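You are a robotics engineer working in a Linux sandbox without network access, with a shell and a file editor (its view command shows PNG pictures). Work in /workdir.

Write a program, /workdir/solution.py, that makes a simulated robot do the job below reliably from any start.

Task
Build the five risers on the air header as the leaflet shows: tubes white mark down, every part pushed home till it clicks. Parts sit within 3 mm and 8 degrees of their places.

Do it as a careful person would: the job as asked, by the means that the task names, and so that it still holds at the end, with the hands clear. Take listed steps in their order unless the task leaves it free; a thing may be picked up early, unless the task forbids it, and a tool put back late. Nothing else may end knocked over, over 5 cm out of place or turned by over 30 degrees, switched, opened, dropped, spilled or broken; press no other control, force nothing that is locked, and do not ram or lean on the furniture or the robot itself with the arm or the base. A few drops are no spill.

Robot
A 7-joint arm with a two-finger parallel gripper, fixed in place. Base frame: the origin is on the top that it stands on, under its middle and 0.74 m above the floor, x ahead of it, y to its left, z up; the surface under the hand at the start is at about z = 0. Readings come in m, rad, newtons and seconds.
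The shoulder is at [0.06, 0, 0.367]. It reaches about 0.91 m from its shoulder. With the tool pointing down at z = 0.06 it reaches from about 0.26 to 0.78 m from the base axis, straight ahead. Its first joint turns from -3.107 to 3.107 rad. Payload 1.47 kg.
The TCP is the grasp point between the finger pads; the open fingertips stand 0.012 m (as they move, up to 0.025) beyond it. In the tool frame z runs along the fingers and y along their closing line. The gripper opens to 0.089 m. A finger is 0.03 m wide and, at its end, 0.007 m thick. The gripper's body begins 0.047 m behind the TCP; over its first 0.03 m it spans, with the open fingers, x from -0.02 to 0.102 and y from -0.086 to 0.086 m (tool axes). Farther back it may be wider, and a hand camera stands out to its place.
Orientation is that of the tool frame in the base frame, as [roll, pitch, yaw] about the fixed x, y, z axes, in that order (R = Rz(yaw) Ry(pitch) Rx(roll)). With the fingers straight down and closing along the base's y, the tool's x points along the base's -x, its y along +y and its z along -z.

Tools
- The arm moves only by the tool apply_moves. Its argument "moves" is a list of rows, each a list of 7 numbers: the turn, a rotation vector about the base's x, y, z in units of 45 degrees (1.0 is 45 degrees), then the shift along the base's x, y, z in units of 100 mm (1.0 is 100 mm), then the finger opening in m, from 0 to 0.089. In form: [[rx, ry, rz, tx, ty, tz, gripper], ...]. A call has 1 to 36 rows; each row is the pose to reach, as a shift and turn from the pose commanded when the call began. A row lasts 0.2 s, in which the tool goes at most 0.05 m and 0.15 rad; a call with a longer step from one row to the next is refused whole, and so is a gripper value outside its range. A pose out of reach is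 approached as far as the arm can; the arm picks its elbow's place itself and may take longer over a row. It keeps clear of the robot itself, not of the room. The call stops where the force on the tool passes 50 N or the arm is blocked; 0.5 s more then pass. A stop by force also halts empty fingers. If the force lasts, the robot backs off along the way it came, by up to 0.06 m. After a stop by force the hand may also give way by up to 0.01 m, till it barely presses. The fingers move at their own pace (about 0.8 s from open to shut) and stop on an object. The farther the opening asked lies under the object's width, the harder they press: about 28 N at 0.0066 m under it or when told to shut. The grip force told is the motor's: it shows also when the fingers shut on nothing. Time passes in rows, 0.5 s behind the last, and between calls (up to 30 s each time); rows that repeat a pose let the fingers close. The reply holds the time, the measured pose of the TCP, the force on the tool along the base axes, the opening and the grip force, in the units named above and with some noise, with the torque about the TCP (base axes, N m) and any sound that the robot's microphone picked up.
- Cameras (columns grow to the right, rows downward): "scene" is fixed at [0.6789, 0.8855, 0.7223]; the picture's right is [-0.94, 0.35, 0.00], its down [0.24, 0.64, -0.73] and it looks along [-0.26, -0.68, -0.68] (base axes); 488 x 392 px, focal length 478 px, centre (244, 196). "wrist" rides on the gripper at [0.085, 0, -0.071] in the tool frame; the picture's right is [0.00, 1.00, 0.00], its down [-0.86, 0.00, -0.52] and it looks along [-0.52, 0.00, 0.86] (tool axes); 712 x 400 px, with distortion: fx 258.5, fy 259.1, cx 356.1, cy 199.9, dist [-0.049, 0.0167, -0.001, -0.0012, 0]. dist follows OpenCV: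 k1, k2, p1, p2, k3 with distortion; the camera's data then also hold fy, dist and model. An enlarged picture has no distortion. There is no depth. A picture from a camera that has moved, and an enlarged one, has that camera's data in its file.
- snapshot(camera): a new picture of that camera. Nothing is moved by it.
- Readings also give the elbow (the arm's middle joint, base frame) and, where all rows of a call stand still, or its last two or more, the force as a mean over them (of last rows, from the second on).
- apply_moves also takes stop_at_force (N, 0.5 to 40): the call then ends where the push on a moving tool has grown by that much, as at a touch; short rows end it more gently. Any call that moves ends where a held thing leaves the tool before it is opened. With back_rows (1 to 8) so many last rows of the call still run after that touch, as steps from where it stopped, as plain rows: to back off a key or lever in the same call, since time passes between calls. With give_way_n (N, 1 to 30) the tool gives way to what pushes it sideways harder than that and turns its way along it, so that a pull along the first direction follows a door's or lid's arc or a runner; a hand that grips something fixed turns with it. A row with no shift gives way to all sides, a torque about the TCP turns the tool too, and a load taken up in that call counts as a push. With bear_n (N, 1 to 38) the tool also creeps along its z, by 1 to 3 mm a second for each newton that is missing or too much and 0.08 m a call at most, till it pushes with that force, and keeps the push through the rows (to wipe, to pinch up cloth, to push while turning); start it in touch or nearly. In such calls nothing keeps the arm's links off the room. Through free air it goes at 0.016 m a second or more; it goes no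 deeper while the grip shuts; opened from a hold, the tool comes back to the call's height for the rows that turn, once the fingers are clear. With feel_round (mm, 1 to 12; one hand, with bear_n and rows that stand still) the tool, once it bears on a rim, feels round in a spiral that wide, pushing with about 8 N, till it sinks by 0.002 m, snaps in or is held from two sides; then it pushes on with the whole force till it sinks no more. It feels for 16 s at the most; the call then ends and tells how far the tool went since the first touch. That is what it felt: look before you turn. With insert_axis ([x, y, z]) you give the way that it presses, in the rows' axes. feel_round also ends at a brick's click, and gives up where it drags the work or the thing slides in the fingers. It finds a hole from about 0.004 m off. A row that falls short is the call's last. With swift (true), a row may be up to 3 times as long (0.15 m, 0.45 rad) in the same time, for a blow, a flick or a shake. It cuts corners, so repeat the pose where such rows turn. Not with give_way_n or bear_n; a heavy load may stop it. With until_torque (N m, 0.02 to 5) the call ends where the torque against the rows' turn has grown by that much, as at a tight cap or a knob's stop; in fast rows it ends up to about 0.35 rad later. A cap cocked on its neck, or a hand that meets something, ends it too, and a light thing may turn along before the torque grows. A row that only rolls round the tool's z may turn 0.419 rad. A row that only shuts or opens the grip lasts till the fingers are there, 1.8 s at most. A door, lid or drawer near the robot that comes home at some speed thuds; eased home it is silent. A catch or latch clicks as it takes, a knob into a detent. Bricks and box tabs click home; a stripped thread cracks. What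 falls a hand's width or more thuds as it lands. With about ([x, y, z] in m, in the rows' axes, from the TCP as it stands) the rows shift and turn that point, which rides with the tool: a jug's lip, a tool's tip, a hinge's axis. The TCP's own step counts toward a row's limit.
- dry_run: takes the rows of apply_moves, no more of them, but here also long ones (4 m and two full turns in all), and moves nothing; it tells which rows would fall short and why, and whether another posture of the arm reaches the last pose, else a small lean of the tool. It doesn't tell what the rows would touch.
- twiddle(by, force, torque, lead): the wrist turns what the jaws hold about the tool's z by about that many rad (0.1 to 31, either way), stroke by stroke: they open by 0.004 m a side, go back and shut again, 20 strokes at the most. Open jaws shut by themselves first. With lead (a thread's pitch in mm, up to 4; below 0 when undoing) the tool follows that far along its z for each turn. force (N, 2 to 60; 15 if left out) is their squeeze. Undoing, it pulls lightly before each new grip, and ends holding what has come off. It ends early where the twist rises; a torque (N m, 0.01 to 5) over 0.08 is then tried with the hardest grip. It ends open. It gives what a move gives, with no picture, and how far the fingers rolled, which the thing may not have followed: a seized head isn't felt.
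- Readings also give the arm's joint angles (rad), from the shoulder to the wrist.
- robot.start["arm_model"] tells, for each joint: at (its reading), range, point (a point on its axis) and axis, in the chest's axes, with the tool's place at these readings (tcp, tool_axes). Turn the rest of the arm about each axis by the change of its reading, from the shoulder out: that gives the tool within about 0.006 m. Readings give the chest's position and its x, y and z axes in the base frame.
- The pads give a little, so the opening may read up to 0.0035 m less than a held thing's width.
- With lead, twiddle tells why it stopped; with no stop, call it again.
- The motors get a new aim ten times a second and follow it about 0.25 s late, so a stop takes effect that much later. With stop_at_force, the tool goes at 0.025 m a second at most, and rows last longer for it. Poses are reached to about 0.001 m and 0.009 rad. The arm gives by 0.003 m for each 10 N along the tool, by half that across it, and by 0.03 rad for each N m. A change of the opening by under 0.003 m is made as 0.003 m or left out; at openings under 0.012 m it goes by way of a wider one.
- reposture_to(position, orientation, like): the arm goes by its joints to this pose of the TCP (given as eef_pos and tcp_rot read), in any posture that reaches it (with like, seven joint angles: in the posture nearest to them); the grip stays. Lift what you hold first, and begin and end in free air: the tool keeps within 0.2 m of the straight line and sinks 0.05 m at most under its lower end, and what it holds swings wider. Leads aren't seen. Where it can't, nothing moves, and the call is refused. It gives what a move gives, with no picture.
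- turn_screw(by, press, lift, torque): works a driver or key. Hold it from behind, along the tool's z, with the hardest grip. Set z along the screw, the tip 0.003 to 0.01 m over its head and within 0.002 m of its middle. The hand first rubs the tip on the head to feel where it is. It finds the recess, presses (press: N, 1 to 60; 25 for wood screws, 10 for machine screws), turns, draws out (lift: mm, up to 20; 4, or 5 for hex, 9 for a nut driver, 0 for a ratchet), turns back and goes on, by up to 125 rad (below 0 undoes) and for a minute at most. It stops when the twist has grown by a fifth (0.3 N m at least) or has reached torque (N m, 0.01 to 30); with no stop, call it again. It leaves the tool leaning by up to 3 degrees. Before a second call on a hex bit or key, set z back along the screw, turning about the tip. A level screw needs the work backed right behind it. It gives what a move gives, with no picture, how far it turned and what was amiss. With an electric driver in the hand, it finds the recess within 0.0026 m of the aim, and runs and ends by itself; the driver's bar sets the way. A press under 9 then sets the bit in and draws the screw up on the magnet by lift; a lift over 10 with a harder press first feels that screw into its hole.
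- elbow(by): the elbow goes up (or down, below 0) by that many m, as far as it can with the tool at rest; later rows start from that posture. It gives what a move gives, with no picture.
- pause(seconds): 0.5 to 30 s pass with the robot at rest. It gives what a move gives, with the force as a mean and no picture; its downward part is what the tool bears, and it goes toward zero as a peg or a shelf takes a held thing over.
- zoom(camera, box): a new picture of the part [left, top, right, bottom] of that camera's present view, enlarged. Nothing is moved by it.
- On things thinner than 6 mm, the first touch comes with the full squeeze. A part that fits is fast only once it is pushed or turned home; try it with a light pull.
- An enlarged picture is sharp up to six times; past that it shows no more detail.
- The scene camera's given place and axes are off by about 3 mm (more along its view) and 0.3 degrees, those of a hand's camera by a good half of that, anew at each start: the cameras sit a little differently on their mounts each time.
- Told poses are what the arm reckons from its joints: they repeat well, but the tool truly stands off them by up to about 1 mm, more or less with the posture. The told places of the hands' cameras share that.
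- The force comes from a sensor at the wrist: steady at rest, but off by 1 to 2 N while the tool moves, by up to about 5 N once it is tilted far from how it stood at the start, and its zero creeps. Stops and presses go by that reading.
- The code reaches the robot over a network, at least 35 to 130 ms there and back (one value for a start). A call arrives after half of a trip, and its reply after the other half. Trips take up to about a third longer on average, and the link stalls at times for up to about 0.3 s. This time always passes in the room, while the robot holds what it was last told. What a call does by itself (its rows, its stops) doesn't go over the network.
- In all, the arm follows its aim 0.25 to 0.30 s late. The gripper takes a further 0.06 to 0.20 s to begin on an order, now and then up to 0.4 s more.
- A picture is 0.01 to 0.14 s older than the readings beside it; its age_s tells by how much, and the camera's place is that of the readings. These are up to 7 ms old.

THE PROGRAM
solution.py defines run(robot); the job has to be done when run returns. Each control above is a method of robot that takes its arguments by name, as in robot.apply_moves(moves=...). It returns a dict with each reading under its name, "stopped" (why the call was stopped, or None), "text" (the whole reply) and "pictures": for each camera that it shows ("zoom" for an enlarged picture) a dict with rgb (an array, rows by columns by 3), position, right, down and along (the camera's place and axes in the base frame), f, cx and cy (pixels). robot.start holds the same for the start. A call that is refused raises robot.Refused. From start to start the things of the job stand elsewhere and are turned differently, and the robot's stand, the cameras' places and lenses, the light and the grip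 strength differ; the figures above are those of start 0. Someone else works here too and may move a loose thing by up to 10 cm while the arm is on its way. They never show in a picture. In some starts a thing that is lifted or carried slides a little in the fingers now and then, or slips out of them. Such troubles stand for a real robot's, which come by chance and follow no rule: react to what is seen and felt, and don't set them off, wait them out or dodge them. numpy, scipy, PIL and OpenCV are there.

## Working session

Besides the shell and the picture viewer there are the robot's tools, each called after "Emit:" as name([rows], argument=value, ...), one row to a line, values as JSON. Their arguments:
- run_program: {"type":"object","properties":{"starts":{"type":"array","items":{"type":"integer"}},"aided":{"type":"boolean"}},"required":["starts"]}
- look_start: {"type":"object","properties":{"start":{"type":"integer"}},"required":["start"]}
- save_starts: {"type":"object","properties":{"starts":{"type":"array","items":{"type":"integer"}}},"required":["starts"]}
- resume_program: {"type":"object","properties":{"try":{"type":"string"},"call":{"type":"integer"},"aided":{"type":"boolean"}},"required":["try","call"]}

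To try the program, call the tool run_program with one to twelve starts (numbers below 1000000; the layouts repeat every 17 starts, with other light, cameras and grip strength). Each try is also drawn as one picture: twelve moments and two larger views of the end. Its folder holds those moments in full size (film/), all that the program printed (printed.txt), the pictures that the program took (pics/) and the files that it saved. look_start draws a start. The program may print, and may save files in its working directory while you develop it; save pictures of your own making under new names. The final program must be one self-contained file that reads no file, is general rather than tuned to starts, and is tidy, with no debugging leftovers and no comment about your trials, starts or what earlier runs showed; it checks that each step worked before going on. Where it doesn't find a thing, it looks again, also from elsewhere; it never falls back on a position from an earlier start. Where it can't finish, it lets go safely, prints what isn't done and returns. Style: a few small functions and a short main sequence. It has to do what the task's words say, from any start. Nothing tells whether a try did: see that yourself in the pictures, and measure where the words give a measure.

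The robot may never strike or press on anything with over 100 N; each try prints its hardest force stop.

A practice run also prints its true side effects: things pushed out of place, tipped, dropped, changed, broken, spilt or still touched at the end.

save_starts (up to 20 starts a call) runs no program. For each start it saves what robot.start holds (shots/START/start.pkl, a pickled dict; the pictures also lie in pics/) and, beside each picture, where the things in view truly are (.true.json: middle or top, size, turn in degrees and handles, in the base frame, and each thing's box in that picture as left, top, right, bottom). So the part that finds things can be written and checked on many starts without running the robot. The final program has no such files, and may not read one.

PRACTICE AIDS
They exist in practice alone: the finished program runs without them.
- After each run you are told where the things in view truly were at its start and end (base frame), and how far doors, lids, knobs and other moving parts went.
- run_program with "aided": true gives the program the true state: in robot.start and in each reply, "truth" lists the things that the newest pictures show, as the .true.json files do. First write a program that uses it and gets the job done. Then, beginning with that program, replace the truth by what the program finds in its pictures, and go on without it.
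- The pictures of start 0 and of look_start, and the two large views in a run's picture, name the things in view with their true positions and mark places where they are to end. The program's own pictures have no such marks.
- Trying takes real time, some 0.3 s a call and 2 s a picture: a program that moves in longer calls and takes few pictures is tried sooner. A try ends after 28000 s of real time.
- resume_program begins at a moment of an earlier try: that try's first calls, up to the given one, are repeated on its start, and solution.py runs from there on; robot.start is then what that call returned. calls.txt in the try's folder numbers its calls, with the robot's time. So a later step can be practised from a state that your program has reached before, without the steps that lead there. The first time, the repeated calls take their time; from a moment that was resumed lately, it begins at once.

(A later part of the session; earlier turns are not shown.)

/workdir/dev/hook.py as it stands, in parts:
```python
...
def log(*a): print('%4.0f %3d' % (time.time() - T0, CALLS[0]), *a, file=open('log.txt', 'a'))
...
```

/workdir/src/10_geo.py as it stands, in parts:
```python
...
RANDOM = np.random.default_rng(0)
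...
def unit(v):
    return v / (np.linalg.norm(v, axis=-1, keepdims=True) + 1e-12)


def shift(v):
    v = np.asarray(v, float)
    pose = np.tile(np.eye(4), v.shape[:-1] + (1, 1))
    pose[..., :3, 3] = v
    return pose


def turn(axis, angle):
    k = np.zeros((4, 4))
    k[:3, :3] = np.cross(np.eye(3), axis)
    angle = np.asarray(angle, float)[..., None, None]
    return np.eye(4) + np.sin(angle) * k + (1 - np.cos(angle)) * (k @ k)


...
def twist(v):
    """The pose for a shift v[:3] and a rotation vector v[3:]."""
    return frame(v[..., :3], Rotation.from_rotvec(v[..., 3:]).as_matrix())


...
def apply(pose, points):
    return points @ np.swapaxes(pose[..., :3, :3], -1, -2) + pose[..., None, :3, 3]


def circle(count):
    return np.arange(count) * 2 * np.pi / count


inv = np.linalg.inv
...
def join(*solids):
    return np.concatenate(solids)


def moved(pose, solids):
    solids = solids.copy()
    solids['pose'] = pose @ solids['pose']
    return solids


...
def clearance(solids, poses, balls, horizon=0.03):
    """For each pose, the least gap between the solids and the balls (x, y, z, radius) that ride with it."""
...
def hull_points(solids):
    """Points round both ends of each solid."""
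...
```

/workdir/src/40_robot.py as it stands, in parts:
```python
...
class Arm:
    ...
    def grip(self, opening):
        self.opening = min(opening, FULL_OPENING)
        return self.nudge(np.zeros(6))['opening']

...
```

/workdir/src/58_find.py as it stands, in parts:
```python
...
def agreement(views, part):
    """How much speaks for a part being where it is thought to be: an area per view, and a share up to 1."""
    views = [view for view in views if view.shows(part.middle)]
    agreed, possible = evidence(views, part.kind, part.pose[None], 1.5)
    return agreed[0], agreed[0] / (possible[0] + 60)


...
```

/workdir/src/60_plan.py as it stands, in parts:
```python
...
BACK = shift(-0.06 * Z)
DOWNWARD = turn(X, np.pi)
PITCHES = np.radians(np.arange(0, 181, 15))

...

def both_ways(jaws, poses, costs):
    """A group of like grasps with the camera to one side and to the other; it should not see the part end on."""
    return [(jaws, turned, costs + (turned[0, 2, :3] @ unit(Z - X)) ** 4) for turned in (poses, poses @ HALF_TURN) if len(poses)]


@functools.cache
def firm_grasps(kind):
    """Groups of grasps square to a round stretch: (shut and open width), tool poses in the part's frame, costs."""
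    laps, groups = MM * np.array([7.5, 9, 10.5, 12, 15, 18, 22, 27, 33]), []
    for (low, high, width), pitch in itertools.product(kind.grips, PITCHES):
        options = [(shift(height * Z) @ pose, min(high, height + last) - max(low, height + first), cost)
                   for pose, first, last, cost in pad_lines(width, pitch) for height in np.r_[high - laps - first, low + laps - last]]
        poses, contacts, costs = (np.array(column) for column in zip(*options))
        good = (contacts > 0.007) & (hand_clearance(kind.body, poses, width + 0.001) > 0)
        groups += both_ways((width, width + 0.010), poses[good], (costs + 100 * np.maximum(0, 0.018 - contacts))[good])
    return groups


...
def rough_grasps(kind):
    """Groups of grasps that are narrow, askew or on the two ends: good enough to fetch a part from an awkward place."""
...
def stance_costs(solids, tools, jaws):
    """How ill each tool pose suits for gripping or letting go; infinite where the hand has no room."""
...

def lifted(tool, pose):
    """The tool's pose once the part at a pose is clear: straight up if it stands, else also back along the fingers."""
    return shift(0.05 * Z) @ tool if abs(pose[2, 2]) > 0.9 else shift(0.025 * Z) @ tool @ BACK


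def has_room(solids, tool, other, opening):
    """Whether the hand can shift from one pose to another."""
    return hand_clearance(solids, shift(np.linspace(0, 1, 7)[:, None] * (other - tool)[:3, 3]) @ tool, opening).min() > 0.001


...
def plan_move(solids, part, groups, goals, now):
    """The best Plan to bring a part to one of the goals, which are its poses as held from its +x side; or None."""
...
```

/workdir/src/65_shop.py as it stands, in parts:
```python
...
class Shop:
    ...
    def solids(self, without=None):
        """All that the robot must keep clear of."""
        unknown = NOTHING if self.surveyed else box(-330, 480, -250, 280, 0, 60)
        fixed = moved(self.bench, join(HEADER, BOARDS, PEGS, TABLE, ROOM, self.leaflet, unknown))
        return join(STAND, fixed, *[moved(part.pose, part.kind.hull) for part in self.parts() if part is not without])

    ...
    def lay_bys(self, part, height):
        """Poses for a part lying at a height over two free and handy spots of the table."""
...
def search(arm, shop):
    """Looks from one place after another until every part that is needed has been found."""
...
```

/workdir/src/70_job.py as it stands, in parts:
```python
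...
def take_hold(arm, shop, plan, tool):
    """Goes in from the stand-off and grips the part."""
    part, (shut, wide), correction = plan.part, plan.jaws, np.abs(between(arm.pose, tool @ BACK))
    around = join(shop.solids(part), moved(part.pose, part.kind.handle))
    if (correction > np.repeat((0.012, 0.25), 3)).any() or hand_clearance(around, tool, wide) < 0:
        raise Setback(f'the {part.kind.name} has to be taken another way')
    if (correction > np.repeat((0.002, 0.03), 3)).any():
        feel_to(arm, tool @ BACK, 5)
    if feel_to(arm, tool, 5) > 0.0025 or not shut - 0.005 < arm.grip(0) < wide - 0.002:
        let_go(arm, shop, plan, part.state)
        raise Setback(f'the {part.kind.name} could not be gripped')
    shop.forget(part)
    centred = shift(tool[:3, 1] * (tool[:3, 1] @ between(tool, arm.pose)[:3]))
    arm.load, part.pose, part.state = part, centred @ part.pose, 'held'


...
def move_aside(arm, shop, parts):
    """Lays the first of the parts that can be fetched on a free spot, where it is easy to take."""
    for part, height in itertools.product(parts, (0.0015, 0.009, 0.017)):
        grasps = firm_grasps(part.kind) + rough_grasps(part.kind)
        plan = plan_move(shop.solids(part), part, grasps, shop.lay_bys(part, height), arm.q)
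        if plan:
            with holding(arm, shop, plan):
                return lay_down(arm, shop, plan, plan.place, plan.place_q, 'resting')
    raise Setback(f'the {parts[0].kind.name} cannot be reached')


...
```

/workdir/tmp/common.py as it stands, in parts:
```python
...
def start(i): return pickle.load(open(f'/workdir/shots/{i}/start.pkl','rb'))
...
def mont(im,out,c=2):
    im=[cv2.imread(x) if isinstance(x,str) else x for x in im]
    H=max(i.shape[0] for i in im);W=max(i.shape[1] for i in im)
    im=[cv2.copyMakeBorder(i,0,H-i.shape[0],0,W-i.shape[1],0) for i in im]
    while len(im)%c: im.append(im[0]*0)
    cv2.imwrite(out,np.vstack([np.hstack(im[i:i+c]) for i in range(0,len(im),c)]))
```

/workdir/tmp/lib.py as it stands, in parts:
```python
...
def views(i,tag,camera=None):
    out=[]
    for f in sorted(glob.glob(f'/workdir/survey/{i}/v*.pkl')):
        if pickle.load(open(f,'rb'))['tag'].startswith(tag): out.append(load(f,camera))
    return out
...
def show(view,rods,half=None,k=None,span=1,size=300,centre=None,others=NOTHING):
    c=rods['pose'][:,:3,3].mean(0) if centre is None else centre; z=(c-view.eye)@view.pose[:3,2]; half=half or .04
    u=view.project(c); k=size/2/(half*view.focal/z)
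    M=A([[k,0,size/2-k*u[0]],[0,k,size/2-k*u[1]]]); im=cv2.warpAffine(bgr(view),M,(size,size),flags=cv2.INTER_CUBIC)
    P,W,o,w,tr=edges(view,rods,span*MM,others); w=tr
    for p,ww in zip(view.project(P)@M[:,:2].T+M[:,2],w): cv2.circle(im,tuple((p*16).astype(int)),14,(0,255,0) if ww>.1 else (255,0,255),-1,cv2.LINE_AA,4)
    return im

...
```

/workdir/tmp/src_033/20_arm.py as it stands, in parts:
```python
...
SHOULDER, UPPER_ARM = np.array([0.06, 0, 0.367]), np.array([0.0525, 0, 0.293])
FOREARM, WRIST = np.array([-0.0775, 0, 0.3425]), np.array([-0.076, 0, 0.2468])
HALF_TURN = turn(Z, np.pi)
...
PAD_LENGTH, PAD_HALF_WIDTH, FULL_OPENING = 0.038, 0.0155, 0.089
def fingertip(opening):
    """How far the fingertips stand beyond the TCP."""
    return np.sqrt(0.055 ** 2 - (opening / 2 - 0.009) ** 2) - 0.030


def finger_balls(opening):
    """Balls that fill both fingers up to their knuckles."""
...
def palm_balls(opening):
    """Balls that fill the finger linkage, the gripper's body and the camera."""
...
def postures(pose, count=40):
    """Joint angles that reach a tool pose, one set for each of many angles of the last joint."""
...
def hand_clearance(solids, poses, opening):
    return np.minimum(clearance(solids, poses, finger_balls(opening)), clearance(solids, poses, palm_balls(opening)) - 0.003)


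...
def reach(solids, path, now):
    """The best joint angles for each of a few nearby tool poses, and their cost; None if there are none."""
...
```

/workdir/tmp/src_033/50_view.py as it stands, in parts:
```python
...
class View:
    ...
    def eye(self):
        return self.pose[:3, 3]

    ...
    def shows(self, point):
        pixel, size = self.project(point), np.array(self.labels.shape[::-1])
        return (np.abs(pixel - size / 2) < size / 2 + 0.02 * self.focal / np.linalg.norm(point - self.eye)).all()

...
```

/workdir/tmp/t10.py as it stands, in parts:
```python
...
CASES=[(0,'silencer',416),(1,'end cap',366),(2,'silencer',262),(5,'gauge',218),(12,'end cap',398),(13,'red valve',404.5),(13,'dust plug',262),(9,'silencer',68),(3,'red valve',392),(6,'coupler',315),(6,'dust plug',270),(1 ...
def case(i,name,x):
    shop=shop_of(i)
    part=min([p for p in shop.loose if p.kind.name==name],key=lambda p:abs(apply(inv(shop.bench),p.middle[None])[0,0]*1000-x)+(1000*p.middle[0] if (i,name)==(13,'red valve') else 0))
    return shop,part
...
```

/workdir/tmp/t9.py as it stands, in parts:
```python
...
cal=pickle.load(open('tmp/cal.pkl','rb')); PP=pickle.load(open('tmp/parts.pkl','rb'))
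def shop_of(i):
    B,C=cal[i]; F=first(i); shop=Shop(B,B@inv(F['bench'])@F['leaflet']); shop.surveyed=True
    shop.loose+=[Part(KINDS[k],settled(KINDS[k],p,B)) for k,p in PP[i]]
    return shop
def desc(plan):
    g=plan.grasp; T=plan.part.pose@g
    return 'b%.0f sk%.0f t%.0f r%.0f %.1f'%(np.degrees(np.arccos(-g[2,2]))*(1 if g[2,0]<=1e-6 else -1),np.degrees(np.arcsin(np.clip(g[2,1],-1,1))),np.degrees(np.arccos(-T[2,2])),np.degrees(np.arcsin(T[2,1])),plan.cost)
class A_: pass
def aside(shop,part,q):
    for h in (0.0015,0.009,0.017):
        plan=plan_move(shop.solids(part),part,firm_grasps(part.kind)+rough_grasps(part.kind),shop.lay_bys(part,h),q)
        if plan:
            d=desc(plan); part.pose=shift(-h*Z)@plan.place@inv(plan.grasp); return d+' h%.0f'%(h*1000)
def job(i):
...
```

View /workdir/runs/034_start16/film.png

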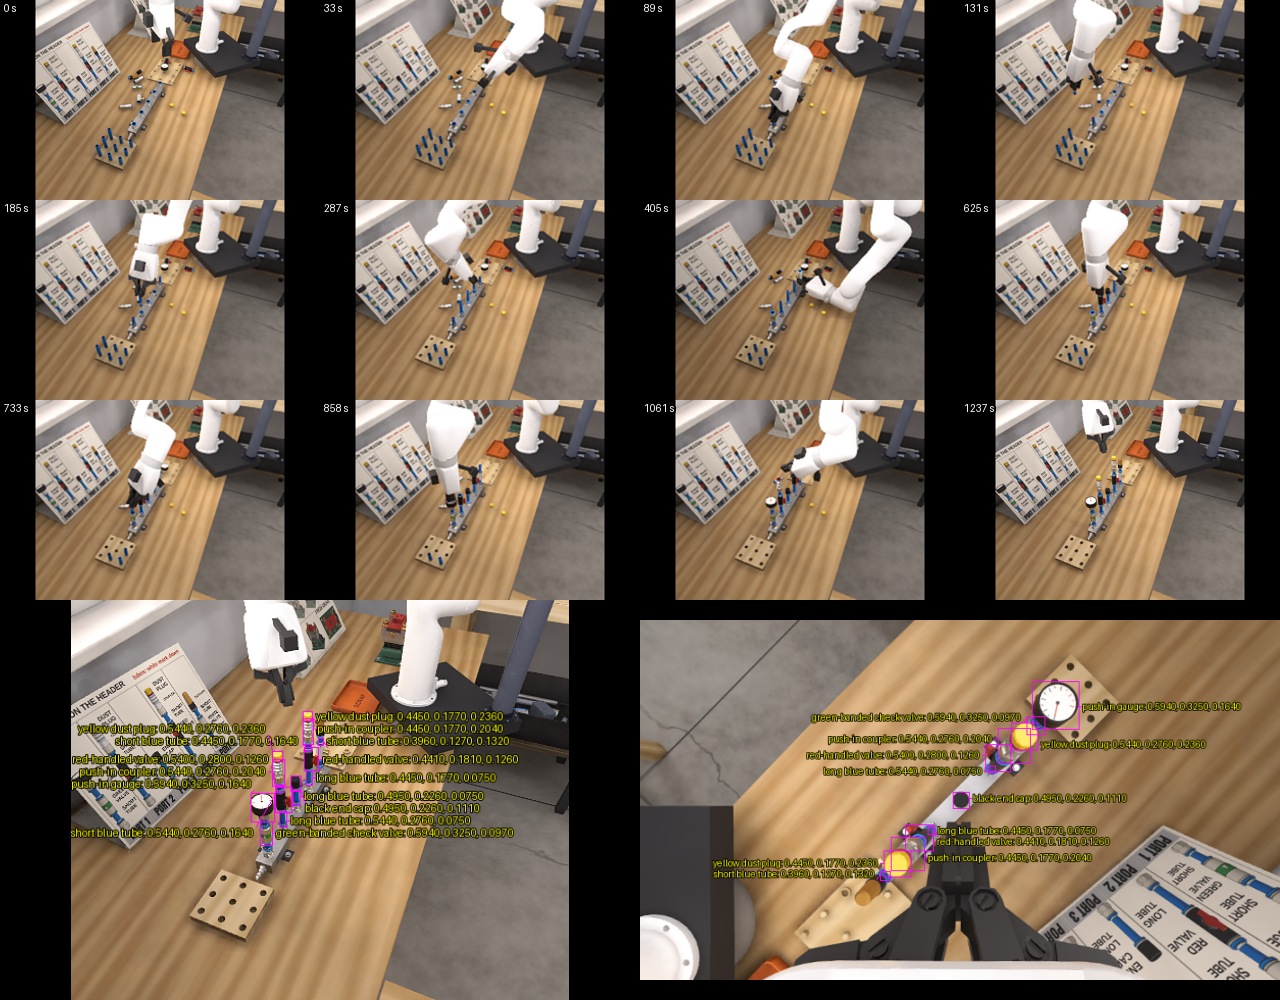

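```bash
cd /workdir && cat > tmp/sum.py <<'E'
import sys,re,glob
for d in sorted(glob.glob('runs/'+sys.argv[1]+'*')):
    L=[l.rstrip() for l in open(d+'/log.txt')]
    print('#####',d); cur=''; shown=False; n=0; felt=0; tf=0; peaks=[]
    for l in L:
        body=l[9:]
        if body.startswith('==') or body.startswith('search'): cur=l; shown=False
        odd=False
        if 'TRACE FAILED' in l: tf+=1; continue
        if 'in FELT' in l:
            felt+=1; v=[float(x) for x in re.search(r'\[(.*?)\]',l).group(1).split()]
            odd=max(abs(v[0]),abs(v[1]))>2
        m=re.search(r'peak (\d+) (.*)',l)
        if m: peaks.append(int(m.group(1))); odd=m.group(2)!='click'
        m=re.search(r'look v\d+ (\w+) .*?\[(.*?)\]\[(.*?)\] share ([\d.-]+)',l)
        if m:
            s=[abs(float(x)) for x in m.group(2).split()]; r=[abs(float(x)) for x in m.group(3).split()]
            odd=float(m.group(4))<.3 or max(s)>3.2 or max(r[:2])>(30 if m.group(1)=='resting' else 8) or r[2]>15
        if body.startswith('    '): odd=bool(re.search('thud|left the tool|force on the tool passed|blocked|50 N|crack',l))
        if any(k in body for k in ('SETBACK','EXC','END','move aside','sight v','still missing','Error')) or (body.startswith('search [') ) or ('found' in body and n>0): odd=True
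        if body.startswith('=='): n+=1
        if odd:
            if not shown and cur!=l: print(cur[:100])
            shown=True; print(l[:210])
    print('felt',felt,'tracefail',tf,'peaks',min(peaks or [0]),max(peaks or [0]))
E
python tmp/sum.py 034; grep -n -B12 -A25 'SETBACK' runs/034_start4/log.txt | cut -c1-220
```

```text
##### runs/034_start16
 469 368 == P2 red valve
 494 387   look v077 held red valve [-5.4  0.2  2.7][ 0.5 -4.3 -0.7] share 0.37
 513 394   look v079 held red valve [ 2.8 -0.1 -3.4][ 0.2 -5.  -0.2] share 0.26
 528 398   in FELT [ 3.8 -2.3 -0.8] F [-1.2, -1.7, 1.3]
1002 769 == P4 dust plug
1018 782   look v127 held dust plug [-0.  -0.2 -0.4][  0.1 -11.6  -0. ] share 0.47
1043 799 END [0, 0, 0, 0, 0] sim 1232
felt 5 tracefail 3 peaks 15 29
##### runs/034_start4
 275 237 == P5 white valve
 276 237   move aside ['white valve']
 543 425 == P2 red valve
 543 425   move aside ['red valve']
 858 662 == P5 silencer
 882 679   look v113 held silencer [-1.3  0.1  1.7][ 0.1  1.1 -0.2] share 0.29
 958 738 == P2 coupler
 978 753     carry t=1176 [ 402.2 -263.4  309.7] F [-6.2, -1.1, -2.9] T [0.28, -0.38, -0.57] o 0.0 ['heard: thud', 'stopped: the held thing left the tool; the commanded pose is now the measured one']
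 978 753 SETBACK in add_part the part slipped out of the fingers
 978 753 search ['coupler']
 986 764   found coupler [ 479 -340    7] t90
1043 804 == P4 dust plug
1063 817   look v130 held dust plug [ 1.1 -0.1 -1.6][ 0.1 -9.1  0. ] share 0.52
1093 833 == P2 dust plug
1145 868 END [0, 0, 0, 0, 0] sim 1355
felt 0 tracefail 2 peaks 18 33
411- 952 734     bear_down t=1142 [ 509.2 -258.8  258.9] F [0.09, -2.18, 9.53] T [0.17, -0.08, 0.0] o 0.0 
412- 954 735     bear_down t=1144 [ 508.7 -259.4  258.7] F [0.15, -2.02, 17.01] T [0.09, -0.08, 0.0] o 0.0 
413- 956 736     bear_down t=1146 [ 508.1 -259.2  257.8] F [0.82, -2.5, 23.68] T [0.07, -0.06, -0.01] o 0.0 ['heard: snap']
414- 958 737     bear_down t=1148 [ 509.7 -259.7  259.4] F [-0.3, -0.9, 0.0] T [0.13, -0.04, 0.0] o 0.0 
415- 958 737   pressed from z 259.1 peak 24 click
416- 958 738 == P2 coupler
417- 959 738   go for coupler at [ 647.3 -133.5   10.4] b75 sk0 t15 r0 cost 3.4 jaws [19.4 29.4]
418- 964 746   look v120 resting coupler [ 0.3  0.1 -0.4][ 0.1 -0.7  0.7] share 0.43
419- 966 747     take_hold t=1163 [ 625.  -137.9   30.5] F [-0.4, -0.7, 0.3] T [0.1, -0.04, 0.03] o 0.0288 
420- 967 748     take_hold t=1164 [ 625.1 -137.7   30.7] F [-0.16, -0.65, 0.37] T [0.1, 0.01, 0.02] o 0.0196 
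421- 967 748   held, opening 0.0196
422- 978 753     carry t=1176 [ 402.2 -263.4  309.7] F [-6.2, -1.1, -2.9] T [0.28, -0.38, -0.57] o 0.0 ['heard: thud', 'stopped: the held thing left the tool; the commanded pose is now the measured one']
423: 978 753 SETBACK in add_part the part slipped out of the fingers
424- 978 753 search ['coupler']
425- 986 764   found coupler [ 479 -340    7] t90
426- 986 764 == P2 coupler
427- 987 764   go for coupler at [ 479.3 -340.4    7.1] b90 sk0 t0 r0 cost 5.2 jaws [20.8 30.8]
428- 994 773   look v125 resting coupler [-0.4  2.9  0.3][-0.3  0.  -0.1] share 0.59
429- 995 774     take_hold t=1202 [ 476.  -358.8   87.8] F [-0.2, -1.2, -0.2] T [0.18, -0.03, 0.0] o 0.0312 
430- 997 775     take_hold t=1205 [ 475.6 -359.3   27.7] F [0.1, -1.3, -0.2] T [0.2, -0.01, 0.0] o 0.0312 
431- 998 776     take_hold t=1206 [ 475.6 -359.3   27.9] F [0.04, -1.21, -0.18] T [0.19, 0.0, 0.0] o 0.0209 
432- 998 776   held, opening 0.0209
433-1011 784   look v126 held coupler [ 0.9 -0.1 -1.7][-0.   0.4 -0.1] share 0.50
434-1012 785   look v127 fast short tube [-0.6  0.2  0.5][ 0. -0. -0.] share 0.55
435-1014 786     insert t=1221 [ 381.8 -247.   203.8] F [-0.2, -3.8, -3.7] T [-0.3, 0.3, -0.39] o 0.0209 
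436-1017 787     insert t=1224 [ 382.6 -246.6  185.4] F [0.0, -3.9, -3.9] T [-0.33, 0.32, -0.39] o 0.0209 
437-1017 787   in direct [ 0.4  0.4 -0.2] F [0.0, -3.9, -3.9]
438-1018 788     let_go t=1225 [ 382.8 -246.9  185.3] F [-0.32, -3.96, -3.5] T [-0.37, 0.37, -0.38] o 0.0312 
439-1019 789     let_go t=1228 [ 424.7 -204.9  185.1] F [-0.5, -4.3, -3.2] T [-0.35, 0.34, -0.4] o 0.0312 
440-1020 790   look v128 seated coupler [-0.5 -0.1  0. ][ 0.4 -0.1 -0. ] share 0.60
441-1029 797     press t=1242 [ 369.9 -260.   259. ] F [0.0, -0.7, 0.6] T [0.11, -0.01, 0.0] o 0.0 ["stopped in row 27: the force on the tool changed by as much as was asked; the commanded pose now lies on the row's line
442-1031 798     bear_down t=1244 [ 368.5 -259.2  259.2] F [1.11, -0.98, 6.21] T [0.2, 0.03, -0.01] o 0.0 
443-1033 799     bear_down t=1245 [ 368.3 -258.9  259. ] F [0.64, -1.24, 14.78] T [0.18, -0.09, -0.01] o 0.0 
444-1035 800     bear_down t=1246 [ 368.9 -258.5  258.7] F [0.79, -0.87, 21.37] T [0.15, -0.06, -0.01] o 0.0 
445-1037 801     bear_down t=1248 [ 368.6 -258.7  258.5] F [0.52, -0.95, 28.28] T [0.15, -0.06, 0.0] o 0.0 
446-1040 802     bear_down t=1250 [ 367.9 -258.8  257.5] F [1.51, -0.84, 32.86] T [0.2, -0.12, -0.01] o 0.0 ['heard: snap']
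447-1042 803     bear_down t=1251 [ 369.7 -259.7  258.7] F [0.2, -1.3, -0.4] T [0.19, 0.03, -0.01] o 0.0 
448-1042 803   pressed from z 259.0 peak 33 click
```

```bash
cd /workdir && cat tmp/t10.py tmp/t12.py; cat > tmp/v4.py <<'E'
from t9 import *
ims=[]
for i in (0,9):
    shop=shop_of(i); B,C=cal[i]; V=views(i,'survey',C); p=[p for p in shop.loose if p.kind.name=='silencer'][0]
    print(i,p.middle,p.pose[:3,2],(inv(B)@p.pose)[:3,2],B[:3,3],B[:3,0])
    vs=sorted([v for v in V if v.shows(p.middle)],key=lambda v:-agreement([v],p)[0])[:3]
    for v in vs: ims.append(show(v,p.rods,.11,size=400))
    while len(ims)%3: ims.append(ims[0]*0)
mont(ims,'tmp/a.png',3)
E
python tmp/v4.py
```

```text
from t9 import *
CASES=[(0,'silencer',416),(1,'end cap',366),(2,'silencer',262),(5,'gauge',218),(12,'end cap',398),(13,'red valve',404.5),(13,'dust plug',262),(9,'silencer',68),(3,'red valve',392),(6,'coupler',315),(6,'dust plug',270),(15,'coupler',312)]
def case(i,name,x):
    shop=shop_of(i)
    part=min([p for p in shop.loose if p.kind.name==name],key=lambda p:abs(apply(inv(shop.bench),p.middle[None])[0,0]*1000-x)+(1000*p.middle[0] if (i,name)==(13,'red valve') else 0))
    return shop,part
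if __name__=='__main__':
    ims=[]
    for i,name,x in CASES:
        shop,part=case(i,name,x); V=views(i,'survey',cal[i][1])
        rad=unit((part.middle-SHOULDER)*[1,1,0]); print(i,name,(part.middle*1000).round(),'axis to radial %.0f'%np.degrees(np.arccos(rad@part.pose[:3,2])))
        def cen(v): return np.abs(v.project(part.middle)/A(v.labels.shape[::-1])-.5).max()
        v=min([v for v in V if agreement([v],part)[1]>.3],key=cen); z=(part.middle-v.eye)@v.pose[:3,2]; u=v.project(part.middle); k=200/(.1*v.focal/z)
        im=draw(v,STAND[:2]); im=cv2.warpAffine(im,A([[k,0,200-k*u[0]],[0,k,200-k*u[1]]]),(400,400),flags=cv2.INTER_CUBIC); cv2.putText(im,'%d %s'%(i,name),(2,14),0,.5,(255,255,255)); ims.append(im)
    mont(ims,'tmp/a.png',4)
from t10 import *
import collections
def job(c):
    i,name,x=c; t0=time.time()
    shop,part=case(i,name,x); kind=part.kind; solids=shop.solids(part); q=A(start(i)['joint angles'])
    if name=='dust plug' and i==6: shop.loose=[p for p in shop.loose if p.kind is kind]; solids=shop.solids(part)
    G=firm_grasps(kind)+rough_grasps(kind)
    plan=plan_move(solids,part,G,shop.lay_bys(part),q)
    if plan: return '%s ok %s %s %.0fs'%(c,desc(plan),A(plan.jaws),time.time()-t0)
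    rolls = turn(Z, np.arctan2(part.pose[2, 1], part.pose[2, 0]) + circle(24))
    around = solids if kind.handle is None else join(solids, moved(part.pose, kind.handle))
    C=collections.Counter(); 
    for jaws, shapes, costs in G:
        T=part.pose @ rolls @ shapes[:, None]; picks = stance_costs(around, T, jaws)
        for k in np.flatnonzero(np.isfinite(picks).any(0)):
            t=T[picks[:,k].argmin(),k]; C['fits']+=1
            if len(postures(t)): C['ik']+=1
            if reach(around,[t],q): C['clear']+=1
            if reach(around,[t@BACK,t,lifted(t,part.pose)],q): C['path']+=1; C['room']+=has_room(around,t,t@BACK,jaws[1]) and has_room(around,t,lifted(t,part.pose),jaws[0])
    return '%s %s'%(c,dict(C))
if __name__=='__main__':
    from multiprocessing import Pool
    with Pool(2) as pool:
        for r in pool.imap(job,CASES): print(r,flush=True)
0 [ 0.16  -0.028  0.01 ] [-0.578  0.811 -0.087] [-0.168 -0.982 -0.087] [0.495 0.226 0.   ] [-0.705 -0.71  -0.   ]
9 [0.473 0.154 0.01 ] [-0.694 -0.715 -0.087] [ 0.996  0.017 -0.087] [ 0.495  0.226 -0.   ] [-0.708 -0.706  0.   ]
```

View /workdir/tmp/a.png

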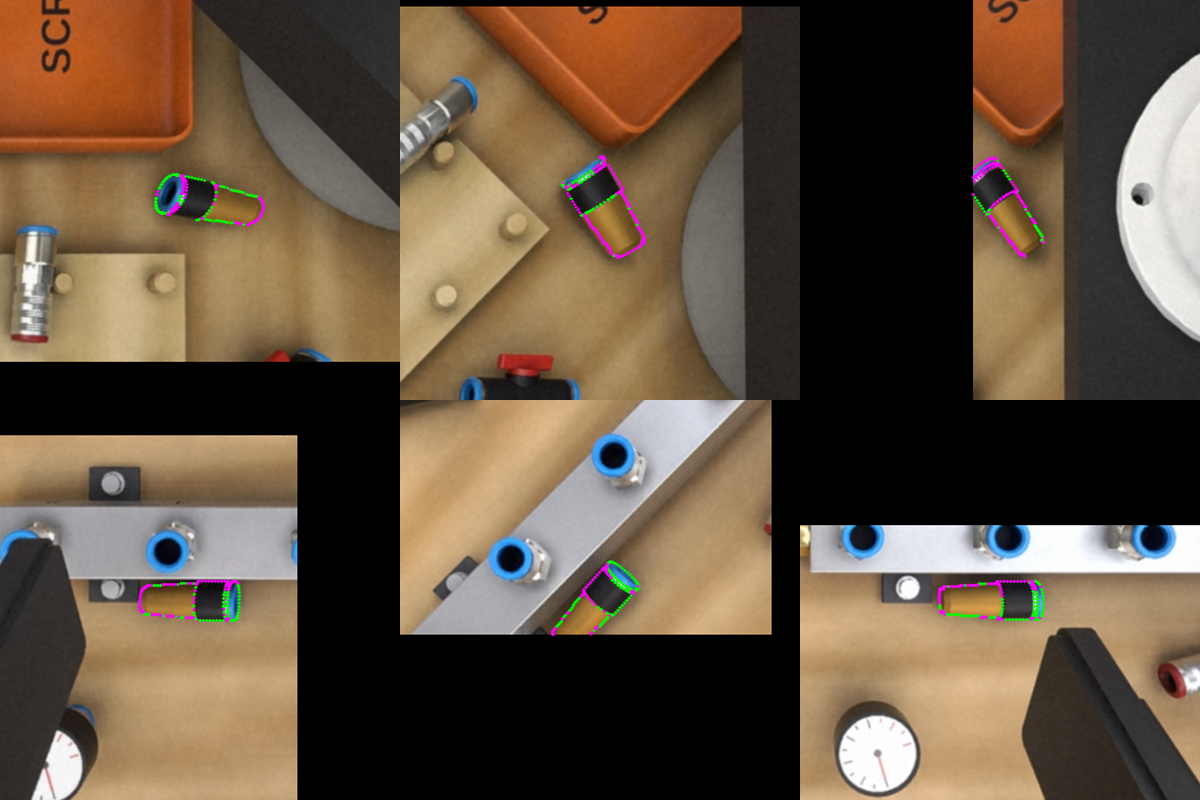

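```bash
cd /workdir && cat > tmp/t15.py <<'E'
from t9 import *
import collections
def sample(kind,n):
    skew=np.radians(RANDOM.choice([0,0,0,90,-90,1,1,1],n)*1.0); k=np.abs(skew-np.radians(1))<1e-6; skew[k]=RANDOM.uniform(-1.5,1.5,k.sum())
    return skew
def job(i):
    shop=shop_of(i); part=[p for p in shop.loose if p.kind.name=='silencer'][0]; kind=part.kind; solids=shop.solids(part); q=A(start(i)['joint angles'])
    G=firm_grasps(kind)+rough_grasps(kind); out=''
    for nroll in (24,72):
        rolls = turn(Z, np.arctan2(part.pose[2, 1], part.pose[2, 0]) + circle(nroll)); C=collections.Counter(); best=[]
        for jaws, shapes, costs in G:
            T=part.pose @ rolls @ shapes[:, None]; T=T.reshape(-1,4,4); T=T[T[:,2,2]<-.3]
            if not len(T): continue
            g=clearance(solids,T,np.r_[finger_balls(jaws[0]),finger_balls(jaws[1])]); r=clearance(solids,T,palm_balls(jaws[1]))
            for k in np.argsort(-np.minimum(g,r-.004))[:3]:
                t=T[k]
                if min(g[k],r[k]-.004)>-.001:
                    ik=len(postures(t)); cl=bool(ik and reach(solids,[t],q)); pa=bool(cl and reach(solids,[t@BACK,t,lifted(t,part.pose)],q))
                    gr=inv(part.pose)@t
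                    best.append((round(g[k]*1e3,1),round(r[k]*1e3,1),ik,cl,pa,pa and has_room(solids,t,t@BACK,jaws[1]),pa and has_room(solids,t,lifted(t,part.pose),jaws[0]),'sk%.0f t%.0f r%.0f'%(np.degrees(np.arcsin(np.clip(gr[2,1],-1,1))),np.degrees(np.arccos(np.clip(-t[2,2],-1,1))),np.degrees(np.arcsin(t[2,1]))),np.round(A(jaws)*1e3).tolist()))
        best.sort(key=lambda b:(-b[4],-b[3],-bool(b[2]),-b[0])); out+='%d rolls %d: %d\n'%(i,nroll,len(best))+'\n'.join(str([float(x) if isinstance(x,np.floating) else x for x in b]) for b in best[:8])+'\n'
    return out
if __name__=='__main__':
    from multiprocessing import Pool
    with Pool(2) as pool:
        for r in pool.imap(job,[0,9]): print(r,flush=True)
E
export OMP_NUM_THREADS=1 OPENBLAS_NUM_THREADS=1; time python tmp/t15.py
```

```text
0 rolls 24: 9
[0.2, 3.2, 37, True, True, np.False_, np.True_, 'sk0 t42 r-15', [21.0, 27.0]]
[-0.4, 4.5, 34, True, True, np.False_, np.False_, 'sk-15 t33 r16', [21.0, 33.0]]
[-0.4, 4.5, 31, True, True, np.False_, np.False_, 'sk15 t33 r-16', [21.0, 33.0]]
[-0.5, 10.5, 39, True, True, np.False_, np.False_, 'sk15 t46 r-16', [21.0, 34.0]]
[-0.7, 3.4, 34, True, True, np.False_, np.False_, 'sk-15 t33 r16', [21.0, 38.0]]
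[-0.7, 3.4, 31, True, True, np.False_, np.False_, 'sk15 t33 r-16', [21.0, 38.0]]
[-0.7, 3.6, 39, True, True, np.False_, np.False_, 'sk90 t45 r-5', [52.0, 58.0]]
[-0.8, 5.5, 39, True, True, np.False_, np.False_, 'sk90 t45 r-5', [52.0, 58.0]]
0 rolls 72: 57
[2.6, 5.8, 41, True, True, np.True_, np.True_, 'sk90 t50 r-5', [52.0, 58.0]]
[2.6, 3.9, 37, True, True, np.False_, np.False_, 'sk90 t55 r-5', [52.0, 58.0]]
[2.6, 4.9, 41, True, True, np.True_, np.True_, 'sk90 t50 r-5', [52.0, 63.0]]
[2.6, 3.9, 37, True, True, np.False_, np.False_, 'sk90 t55 r-5', [52.0, 63.0]]
[2.4, 3.5, 37, True, True, np.False_, np.False_, 'sk90 t55 r-5', [52.0, 58.0]]
[2.4, 3.5, 37, True, True, np.False_, np.False_, 'sk90 t55 r-5', [52.0, 63.0]]
[2.2, 5.0, 41, True, True, np.True_, np.True_, 'sk90 t50 r-5', [52.0, 58.0]]
[2.2, 4.1, 41, True, True, np.True_, np.True_, 'sk90 t50 r-5', [52.0, 63.0]]

9 rolls 24: 18
[0.9, 28.8, 35, True, True, np.True_, np.False_, 'sk-75 t8 r-8', [52.0, 66.0]]
[0.9, 29.5, 32, True, True, np.True_, np.False_, 'sk75 t8 r8', [52.0, 66.0]]
[0.8, 25.7, 31, True, True, np.False_, np.False_, 'sk-75 t6 r-6', [52.0, 66.0]]
[0.8, 25.7, 38, True, True, np.False_, np.False_, 'sk75 t6 r6', [52.0, 66.0]]
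[-0.2, 28.8, 35, True, True, np.False_, np.False_, 'sk-75 t8 r-8', [52.0, 61.0]]
[-0.2, 29.5, 32, True, True, np.False_, np.False_, 'sk75 t8 r8', [52.0, 61.0]]
[-0.4, 20.5, 37, True, True, np.False_, np.False_, 'sk-75 t3 r-3', [52.0, 66.0]]
[-0.4, 20.5, 36, True, True, np.False_, np.False_, 'sk75 t3 r3', [52.0, 66.0]]
9 rolls 72: 44
[0.9, 28.8, 35, True, True, np.True_, np.False_, 'sk-75 t8 r-8', [52.0, 66.0]]
[0.9, 29.5, 32, True, True, np.True_, np.False_, 'sk75 t8 r8', [52.0, 66.0]]
[0.8, 25.7, 31, True, True, np.False_, np.False_, 'sk-75 t6 r-6', [52.0, 66.0]]
[0.8, 25.7, 38, True, True, np.False_, np.False_, 'sk75 t6 r6', [52.0, 66.0]]
[0.8, 25.1, 32, True, True, np.False_, np.False_, 'sk-75 t9 r-7', [52.0, 66.0]]
[0.8, 25.8, 35, True, True, np.False_, np.False_, 'sk75 t9 r7', [52.0, 66.0]]
[0.7, 29.7, 34, True, True, np.False_, np.False_, 'sk-75 t8 r-7', [52.0, 66.0]]
[0.7, 29.7, 33, True, True, np.False_, np.False_, 'sk75 t8 r7', [52.0, 66.0]]

real	0m15.068s
user	0m18.595s
sys	0m9.360s
```

```bash
cd /workdir && cat > tmp/t16.py <<'E'
from t10 import *
FINGER=finger_balls(0.)[:len(finger_balls(0.))//2]-(0,0,fingertip(0),0)
def build_tools(part,P):
    """P: rotvec(3), station, gx, bite, margin"""
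    kind=part.kind; R=twist(np.c_[0*P[:,:3],P[:,:3]])@DOWNWARD; sk=np.arcsin(np.clip(R[:,:3,1]@part.pose[:3,2],-1,1))
    st=(kind.length/2-.005)*np.cos(sk)**3*P[:,3]
    T=shift(part.middle+st[:,None]*part.pose[:3,2])@R@shift(np.c_[P[:,4],0*sk,P[:,5]])  # origin at fingertip level
    hull=hull_points(moved(part.pose,kind.body)); pts=np.linspace(hull[:,:16],hull[:,16:],10).reshape(-1,3)
    x,y,z=np.moveaxis(apply(inv(T),pts),-1,0); inside=(np.abs(x)<PAD_HALF_WIDTH+.002)&(z<.003)
    lo,hi=np.where(inside,y,0).min(1),np.where(inside,y,0).max(1)
    wide=hi-lo+2*P[:,6]; T=T@shift(np.c_[0*sk,(lo+hi)/2,-fingertip(np.minimum(hi-lo,.089))])
    return T,wide,hi-lo,sk
def score(solids,part,P):
    T,wide,w,sk=build_tools(part,P); wide=np.minimum(wide,.089); g=[]
    for o in (wide,w):
      for side in (np.eye(4),HALF_TURN): g.append(clearance(solids,T@side@shift(np.c_[0*sk,o/2,fingertip(o)]),FINGER))
    g=np.min(g,0); r=np.where(wide<.04,clearance(solids,T,palm_balls(.035)),clearance(solids,T,palm_balls(.065)))
    return np.minimum(np.minimum(g,r-.004),P[:,6]-.0005)-.001*np.abs(np.sin(2*sk)),g,r,wide,sk,T
LO=A([-3,-3,-4,-1,-.011,.0035,.0015]); HI=A([3,3,4,1,.011,.02,.006])
def job(c):
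    shop,part=case(*c); solids=join(shop.solids(part),moved(part.pose,part.kind.handle)); q=A(start(c[0])['joint angles']); out=str(c)+'\n'
    n=6000; P=LO+(HI-LO)*RANDOM.random((n,7)); Rr=turn(Z,RANDOM.uniform(-3.2,3.2,n))@turn(X,RANDOM.uniform(0,1.1,n))@turn(Z,RANDOM.uniform(-3.2,3.2,n)); P[:,:3]=Rotation.from_matrix(Rr[:,:3,:3]).as_rotvec()
    s=score(solids,part,P)[0]; P=P[np.argsort(-s)[:40]]
    for k in range(14):
        Q=np.clip(P[:,None]+RANDOM.normal(size=(40,30,7))*A([.15,.15,.15,.3,.004,.002,.001])*.85**k*(np.arange(30)>0)[:,None],LO,HI)
        s=score(solids,part,Q.reshape(-1,7))[0].reshape(40,30); P=Q[np.arange(40),s.argmax(1)]
    s,g,r,wide,sk,T=score(solids,part,P); m=0
    for k in np.argsort(-s):
        t=T[k]; ok=reach(solids,[t@BACK,t,lifted(t,part.pose)],q)
        if ok and m<5: m+=1; out+='  s %.1f g %.1f r %.1f wide %.0f sk %.0f tilt %.0f roll %.0f st %.2f gx %.0f bite %.1f margin %.1f room %s %s\n'%(s[k]*1e3,g[k]*1e3,r[k]*1e3,wide[k]*1e3,np.degrees(sk[k]),np.degrees(np.arccos(-t[2,2])),np.degrees(np.arcsin(t[2,1])),P[k,3],*P[k,4:]*1e3,has_room(solids,t,t@BACK,wide[k]),has_room(solids,t,lifted(t,part.pose),wide[k]-2*P[k,6]))
    return out
if __name__=='__main__':
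    from multiprocessing import Pool
    with Pool(2) as pool:
        for r in pool.imap(job,[CASES[0],CASES[7]]): print(r,flush=True)
E
export OMP_NUM_THREADS=1 OPENBLAS_NUM_THREADS=1; time python tmp/t16.py
```

```text
(0, 'silencer', 416)
  s 2.9 g 3.1 r 7.0 wide 61 sk 87 tilt 52 roll -2 st -0.18 gx 11 bite 3.5 margin 4.2 room True True
  s 2.8 g 2.9 r 7.2 wide 62 sk 87 tilt 52 roll -2 st -0.94 gx 11 bite 3.5 margin 5.0 room True True
  s 2.2 g 2.4 r 6.4 wide 59 sk 86 tilt 52 roll -1 st -0.82 gx 10 bite 3.5 margin 2.9 room True True
  s 1.1 g 2.0 r 5.8 wide 34 sk 23 tilt 46 roll -3 st 0.99 gx 11 bite 3.5 margin 4.0 room True True
  s 1.0 g 1.8 r 6.1 wide 30 sk 22 tilt 47 roll -4 st 0.89 gx 11 bite 3.5 margin 2.2 room True True

(9, 'silencer', 68)
  s 2.4 g 3.1 r 7.6 wide 62 sk 70 tilt 3 roll -1 st -0.79 gx 11 bite 4.7 margin 3.7 room True True
  s 2.4 g 3.1 r 8.3 wide 61 sk 70 tilt 3 roll -1 st -0.61 gx 11 bite 4.3 margin 3.5 room True True
  s 2.4 g 3.0 r 8.1 wide 62 sk 70 tilt 2 roll -1 st -0.62 gx 11 bite 5.4 margin 3.7 room True True
  s 2.4 g 3.0 r 13.6 wide 62 sk -71 tilt 5 roll 5 st -0.68 gx -11 bite 3.6 margin 3.6 room True True
  s 2.3 g 3.0 r 11.0 wide 61 sk 70 tilt 7 roll -4 st -0.44 gx 11 bite 3.5 margin 3.4 room True True

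real	0m2.548s
user	0m3.745s
sys	0m0.857s
```

```bash
cd /workdir && cp -r src tmp/src_034 && python - <<'E'
p='src/60_plan.py'; s=open(p).read()
a=s.index("def both_ways("); b=s.index("@functools.cache\ndef firm_grasps")
s=s[:a]+'''def blindness(grasps):
    """A cost for grasps in which the camera sees the part end on."""
    return (grasps[..., 2, :3] @ unit(Z - X)) ** 4


'''+s[b:]
s=s.replace("""        groups += both_ways((width, width + 0.010), poses[good], (costs + 100 * np.maximum(0, 0.018 - contacts))[good])
    return groups
""","""        poses, costs = poses[good], (costs + 100 * np.maximum(0, 0.018 - contacts))[good]
        groups += [((width, width + 0.010), turned, costs + blindness(turned)) for turned in (poses, poses @ HALF_TURN) if good.any()]
    return groups
""")
a=s.index("@functools.cache\ndef rough_grasps"); b=s.index("def lifted(")
s=s[:a]+'''def stance_costs(solids, tools, jaws, soft=False):
    """How ill each tool pose suits for gripping or letting go; where the hand has no room it is infinite, or if soft, steep."""
    wrists = (tools @ shift(-WRIST[2] * Z))[..., :3, 3]
    gaps, room = np.full((2,) + tools.shape[:-2], -0.02)
    near = (wrists[..., 2] > 0.07) & (np.linalg.norm(wrists - SHOULDER, axis=-1) < 0.72)
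    gaps[near] = clearance(solids, tools[near], np.r_[finger_balls(jaws[0]), finger_balls(jaws[1])])
    near = gaps > (-0.006 if soft else 0.0012)
    room[near] = clearance(solids, tools[near], palm_balls(jaws[1]))
    outward = (tools[..., :3, 3] - SHOULDER) * (1, 1, 0)
    easy = unit(unit(outward) * np.clip(np.linalg.norm(outward, axis=-1, keepdims=True) / 0.3 - 1.6, -0.3, 1.5) - Z)
    costs = 1 - (tools[..., :3, 2] * easy).sum(-1) + 300 * np.maximum(0, 0.004 - gaps) + 60 * np.maximum(0, 0.02 - room)
    if soft:
        return costs + 3000 * (np.maximum(0, 0.0025 - gaps) + np.maximum(0, 0.0065 - room))
    return np.where(room > 0.005, costs, np.inf)


def rolls_of(part):
    """Turns about a part's axis in even steps, from the one that brings its x uppermost."""
    return turn(Z, np.arctan2(part.pose[2, 1], part.pose[2, 0]) + circle(ROLLS))


def rough_group(solids, part, jaws, by_ends):
    """Grasps from a random search; they may be shallow or askew, but serve to fetch a part from an awkward place."""
    kind, tip = part.kind, fingertip(jaws[0])
    half = kind.length / 2 if by_ends else 0

    def rated(figures, side):
        roll, skew, pitch, station, across, offset, bite = np.moveaxis(figures, -1, 0)
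        grasps = (kind.middle @ turn(Z, roll) @ shift(station[..., None] * Z) @ turn(X, skew + side) @ turn(Y, np.pi / 2 + pitch)
                  @ DOWNWARD @ shift(np.stack([across, offset, bite + 0.014 - tip], -1)))
        depth = np.minimum(PAD_HALF_WIDTH - np.abs(across), bite + 0.014 - max(half, kind.radius) * np.abs(grasps[..., 2, 2] * np.sin(skew)))
        squeeze = np.maximum(0, 0.003 - hand_clearance(kind.body, grasps, jaws[1]))
        return grasps, (2 + 3 * np.abs(np.sin(2 * skew)) + 40 * np.abs(station) + 120 * np.maximum(0, 0.010 - depth)
                        + 3000 * np.maximum(0, 0.004 - depth) + 1500 * squeeze + blindness(grasps))

    def total(figures, side):
        grasps, costs = rated(figures, side)
        return costs + stance_costs(solids, part.pose @ rolls_of(part)[0] @ grasps, jaws, soft=True)

    bounds = np.array([np.pi, 0.5, np.pi / 2, (kind.length / 2 - 0.005) * (not by_ends), 0.0115, 0.003, 0.010])
    figures, sides = bounds * RANDOM.uniform(-1, 1, (3000, 7)), np.pi * (RANDOM.integers(2, size=3000) + by_ends / 2)
    best = np.argsort(total(figures, sides))[:12]
    figures, sides = figures[best], sides[best]
    for spread in 0.85 ** np.arange(14):
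        steps = spread * RANDOM.normal(size=(30, 12, 7)) * (0.15, 0.15, 0.2, 0.006, 0.004, 0.001, 0.003)
        tried = np.r_[figures[None], np.clip(figures + steps, -bounds, bounds)]
        figures = tried[total(tried, sides).argmin(0), np.arange(12)]
    figures[:, 0] -= np.round(figures[:, 0] * ROLLS / 2 / np.pi) * 2 * np.pi / ROLLS
    grasps, costs = rated(figures, sides)
    return jaws, grasps[costs < 8], costs[costs < 8]


def rough_grasps(solids, part):
    """Groups of grasps on the flanks and on the ends of a part."""
    solids, kind = join(solids, moved(part.pose, part.kind.handle)), part.kind
    return [rough_group(solids, part, (shut, min(FULL_OPENING, shut + spare)), by_ends)
            for by_ends, shut in enumerate((2 * kind.radius, kind.length)) for spare in (0.007, 0.011)]


'''+s[b:]
s=s.replace("PITCHES = np.radians(np.arange(0, 181, 15))","PITCHES, ROLLS = np.radians(np.arange(0, 181, 15)), 24")
s=s.replace("""    rolls = turn(Z, np.arctan2(part.pose[2, 1], part.pose[2, 0]) + circle(24))
    around = join(solids, moved(part.pose, part.kind.handle))
""","""    rolls, around = rolls_of(part), join(solids, moved(part.pose, part.kind.handle))
""")
open(p,'w').write(s)
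p='src/70_job.py'; s=open(p).read()
s=s.replace("""    for part, height in itertools.product(parts, (0.0015, 0.009, 0.017)):
        grasps = firm_grasps(part.kind) + rough_grasps(part.kind)
        plan = plan_move(shop.solids(part), part, grasps, shop.lay_bys(part, height), arm.q)
""","""    for part, height in itertools.product(parts, (0.0015, 0.009, 0.017)):
        grasps = firm_grasps(part.kind) + rough_grasps(shop.solids(part), part)
        plan = plan_move(shop.solids(part), part, grasps, shop.lay_bys(part, height), arm.q)
""")
s=s.replace("not shut - 0.005 < arm.grip(0)","not 0.7 * shut < arm.grip(0)")
open(p,'w').write(s)
p='tmp/t9.py'; s=open(p).read()
s=s.replace("rough_grasps(part.kind)","rough_grasps(shop.solids(part),part)").replace("d=desc(plan);","d=desc(plan)+' j%.0f'%(plan.jaws[1]*1000);").replace("np.arccos(-T[2,2])","np.arccos(np.clip(-T[2,2],-1,1))")
open(p,'w').write(s)
E
cat > tmp/t12.py <<'E'
from t10 import *
def job(c):
    out=str(c)
    for k in range(3):
        t0=time.time(); shop,part=case(*c); q=A(start(c[0])['joint angles'])
        out+='\n    %s %.0fs'%(aside(shop,part,q),time.time()-t0)
    return out
if __name__=='__main__':
    from multiprocessing import Pool
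    with Pool(2) as pool:
        for r in pool.imap(job,CASES): print(r,flush=True)
E
export OMP_NUM_THREADS=1 OPENBLAS_NUM_THREADS=1; time python tmp/t12.py
```

```text
(0, 'silencer', 416)
    b89 sk88 t53 r-4 9.0 j63 h2 2s
    b90 sk87 t53 r-3 8.1 j63 h2 2s
    b90 sk88 t53 r-4 8.3 j63 h2 2s
(1, 'end cap', 366)
    b-135 sk0 t45 r0 4.6 j31 h2 2s
    b-135 sk0 t45 r0 4.6 j31 h2 3s
    b-135 sk0 t45 r0 4.6 j31 h2 2s
(2, 'silencer', 262)
    b45 sk0 t50 r0 5.6 j31 h2 2s
    b45 sk0 t50 r0 5.6 j31 h2 2s
    b45 sk0 t50 r0 5.6 j31 h2 2s
(5, 'gauge', 218)
    b105 sk-0 t75 r-0 5.9 j31 h9 4s
    b105 sk-0 t75 r-0 5.9 j31 h9 3s
    b105 sk-0 t75 r-0 5.9 j31 h9 3s
(12, 'end cap', 398)
    b-91 sk88 t60 r-1 6.6 j37 h2 2s
    b-90 sk88 t61 r-2 6.6 j37 h2 2s
    b-90 sk87 t60 r-2 6.6 j33 h2 2s
(13, 'red valve', 404.5)
    b89 sk83 t15 r-14 9.9 j63 h2 3s
    b92 sk78 t13 r-13 10.2 j63 h2 2s
    b89 sk86 t15 r-14 9.9 j67 h2 2s
(13, 'dust plug', 262)
    b120 sk-0 t60 r0 7.3 j27 h9 2s
    b120 sk-0 t60 r0 7.4 j27 h9 2s
    b120 sk-0 t60 r0 7.4 j27 h9 2s
(9, 'silencer', 68)
    b90 sk72 t5 r-5 6.8 j63 h2 2s
    b90 sk71 t5 r-4 6.8 j63 h2 3s
    b90 sk72 t5 r-5 6.8 j63 h2 2s
(3, 'red valve', 392)
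    None 4s
    None 4s
    None 4s
(6, 'coupler', 315)
    b-120 sk0 t30 r-0 4.2 j31 h2 2s
    b-120 sk0 t30 r-0 4.5 j31 h2 1s
    b-120 sk0 t30 r-0 4.5 j31 h2 1s
(6, 'dust plug', 270)
    b-140 sk3 t50 r1 8.3 j28 h2 1s
    b-135 sk0 t45 r-1 8.8 j28 h2 1s
    b-134 sk0 t44 r-1 8.1 j28 h9 2s
(15, 'coupler', 312)
    b60 sk0 t30 r0 4.5 j29 h2 2s
    b60 sk0 t30 r0 4.5 j29 h2 2s
    b60 sk0 t30 r0 4.2 j29 h2 2s
real	0m42.752s
user	1m1.688s
sys	0m20.696s
```

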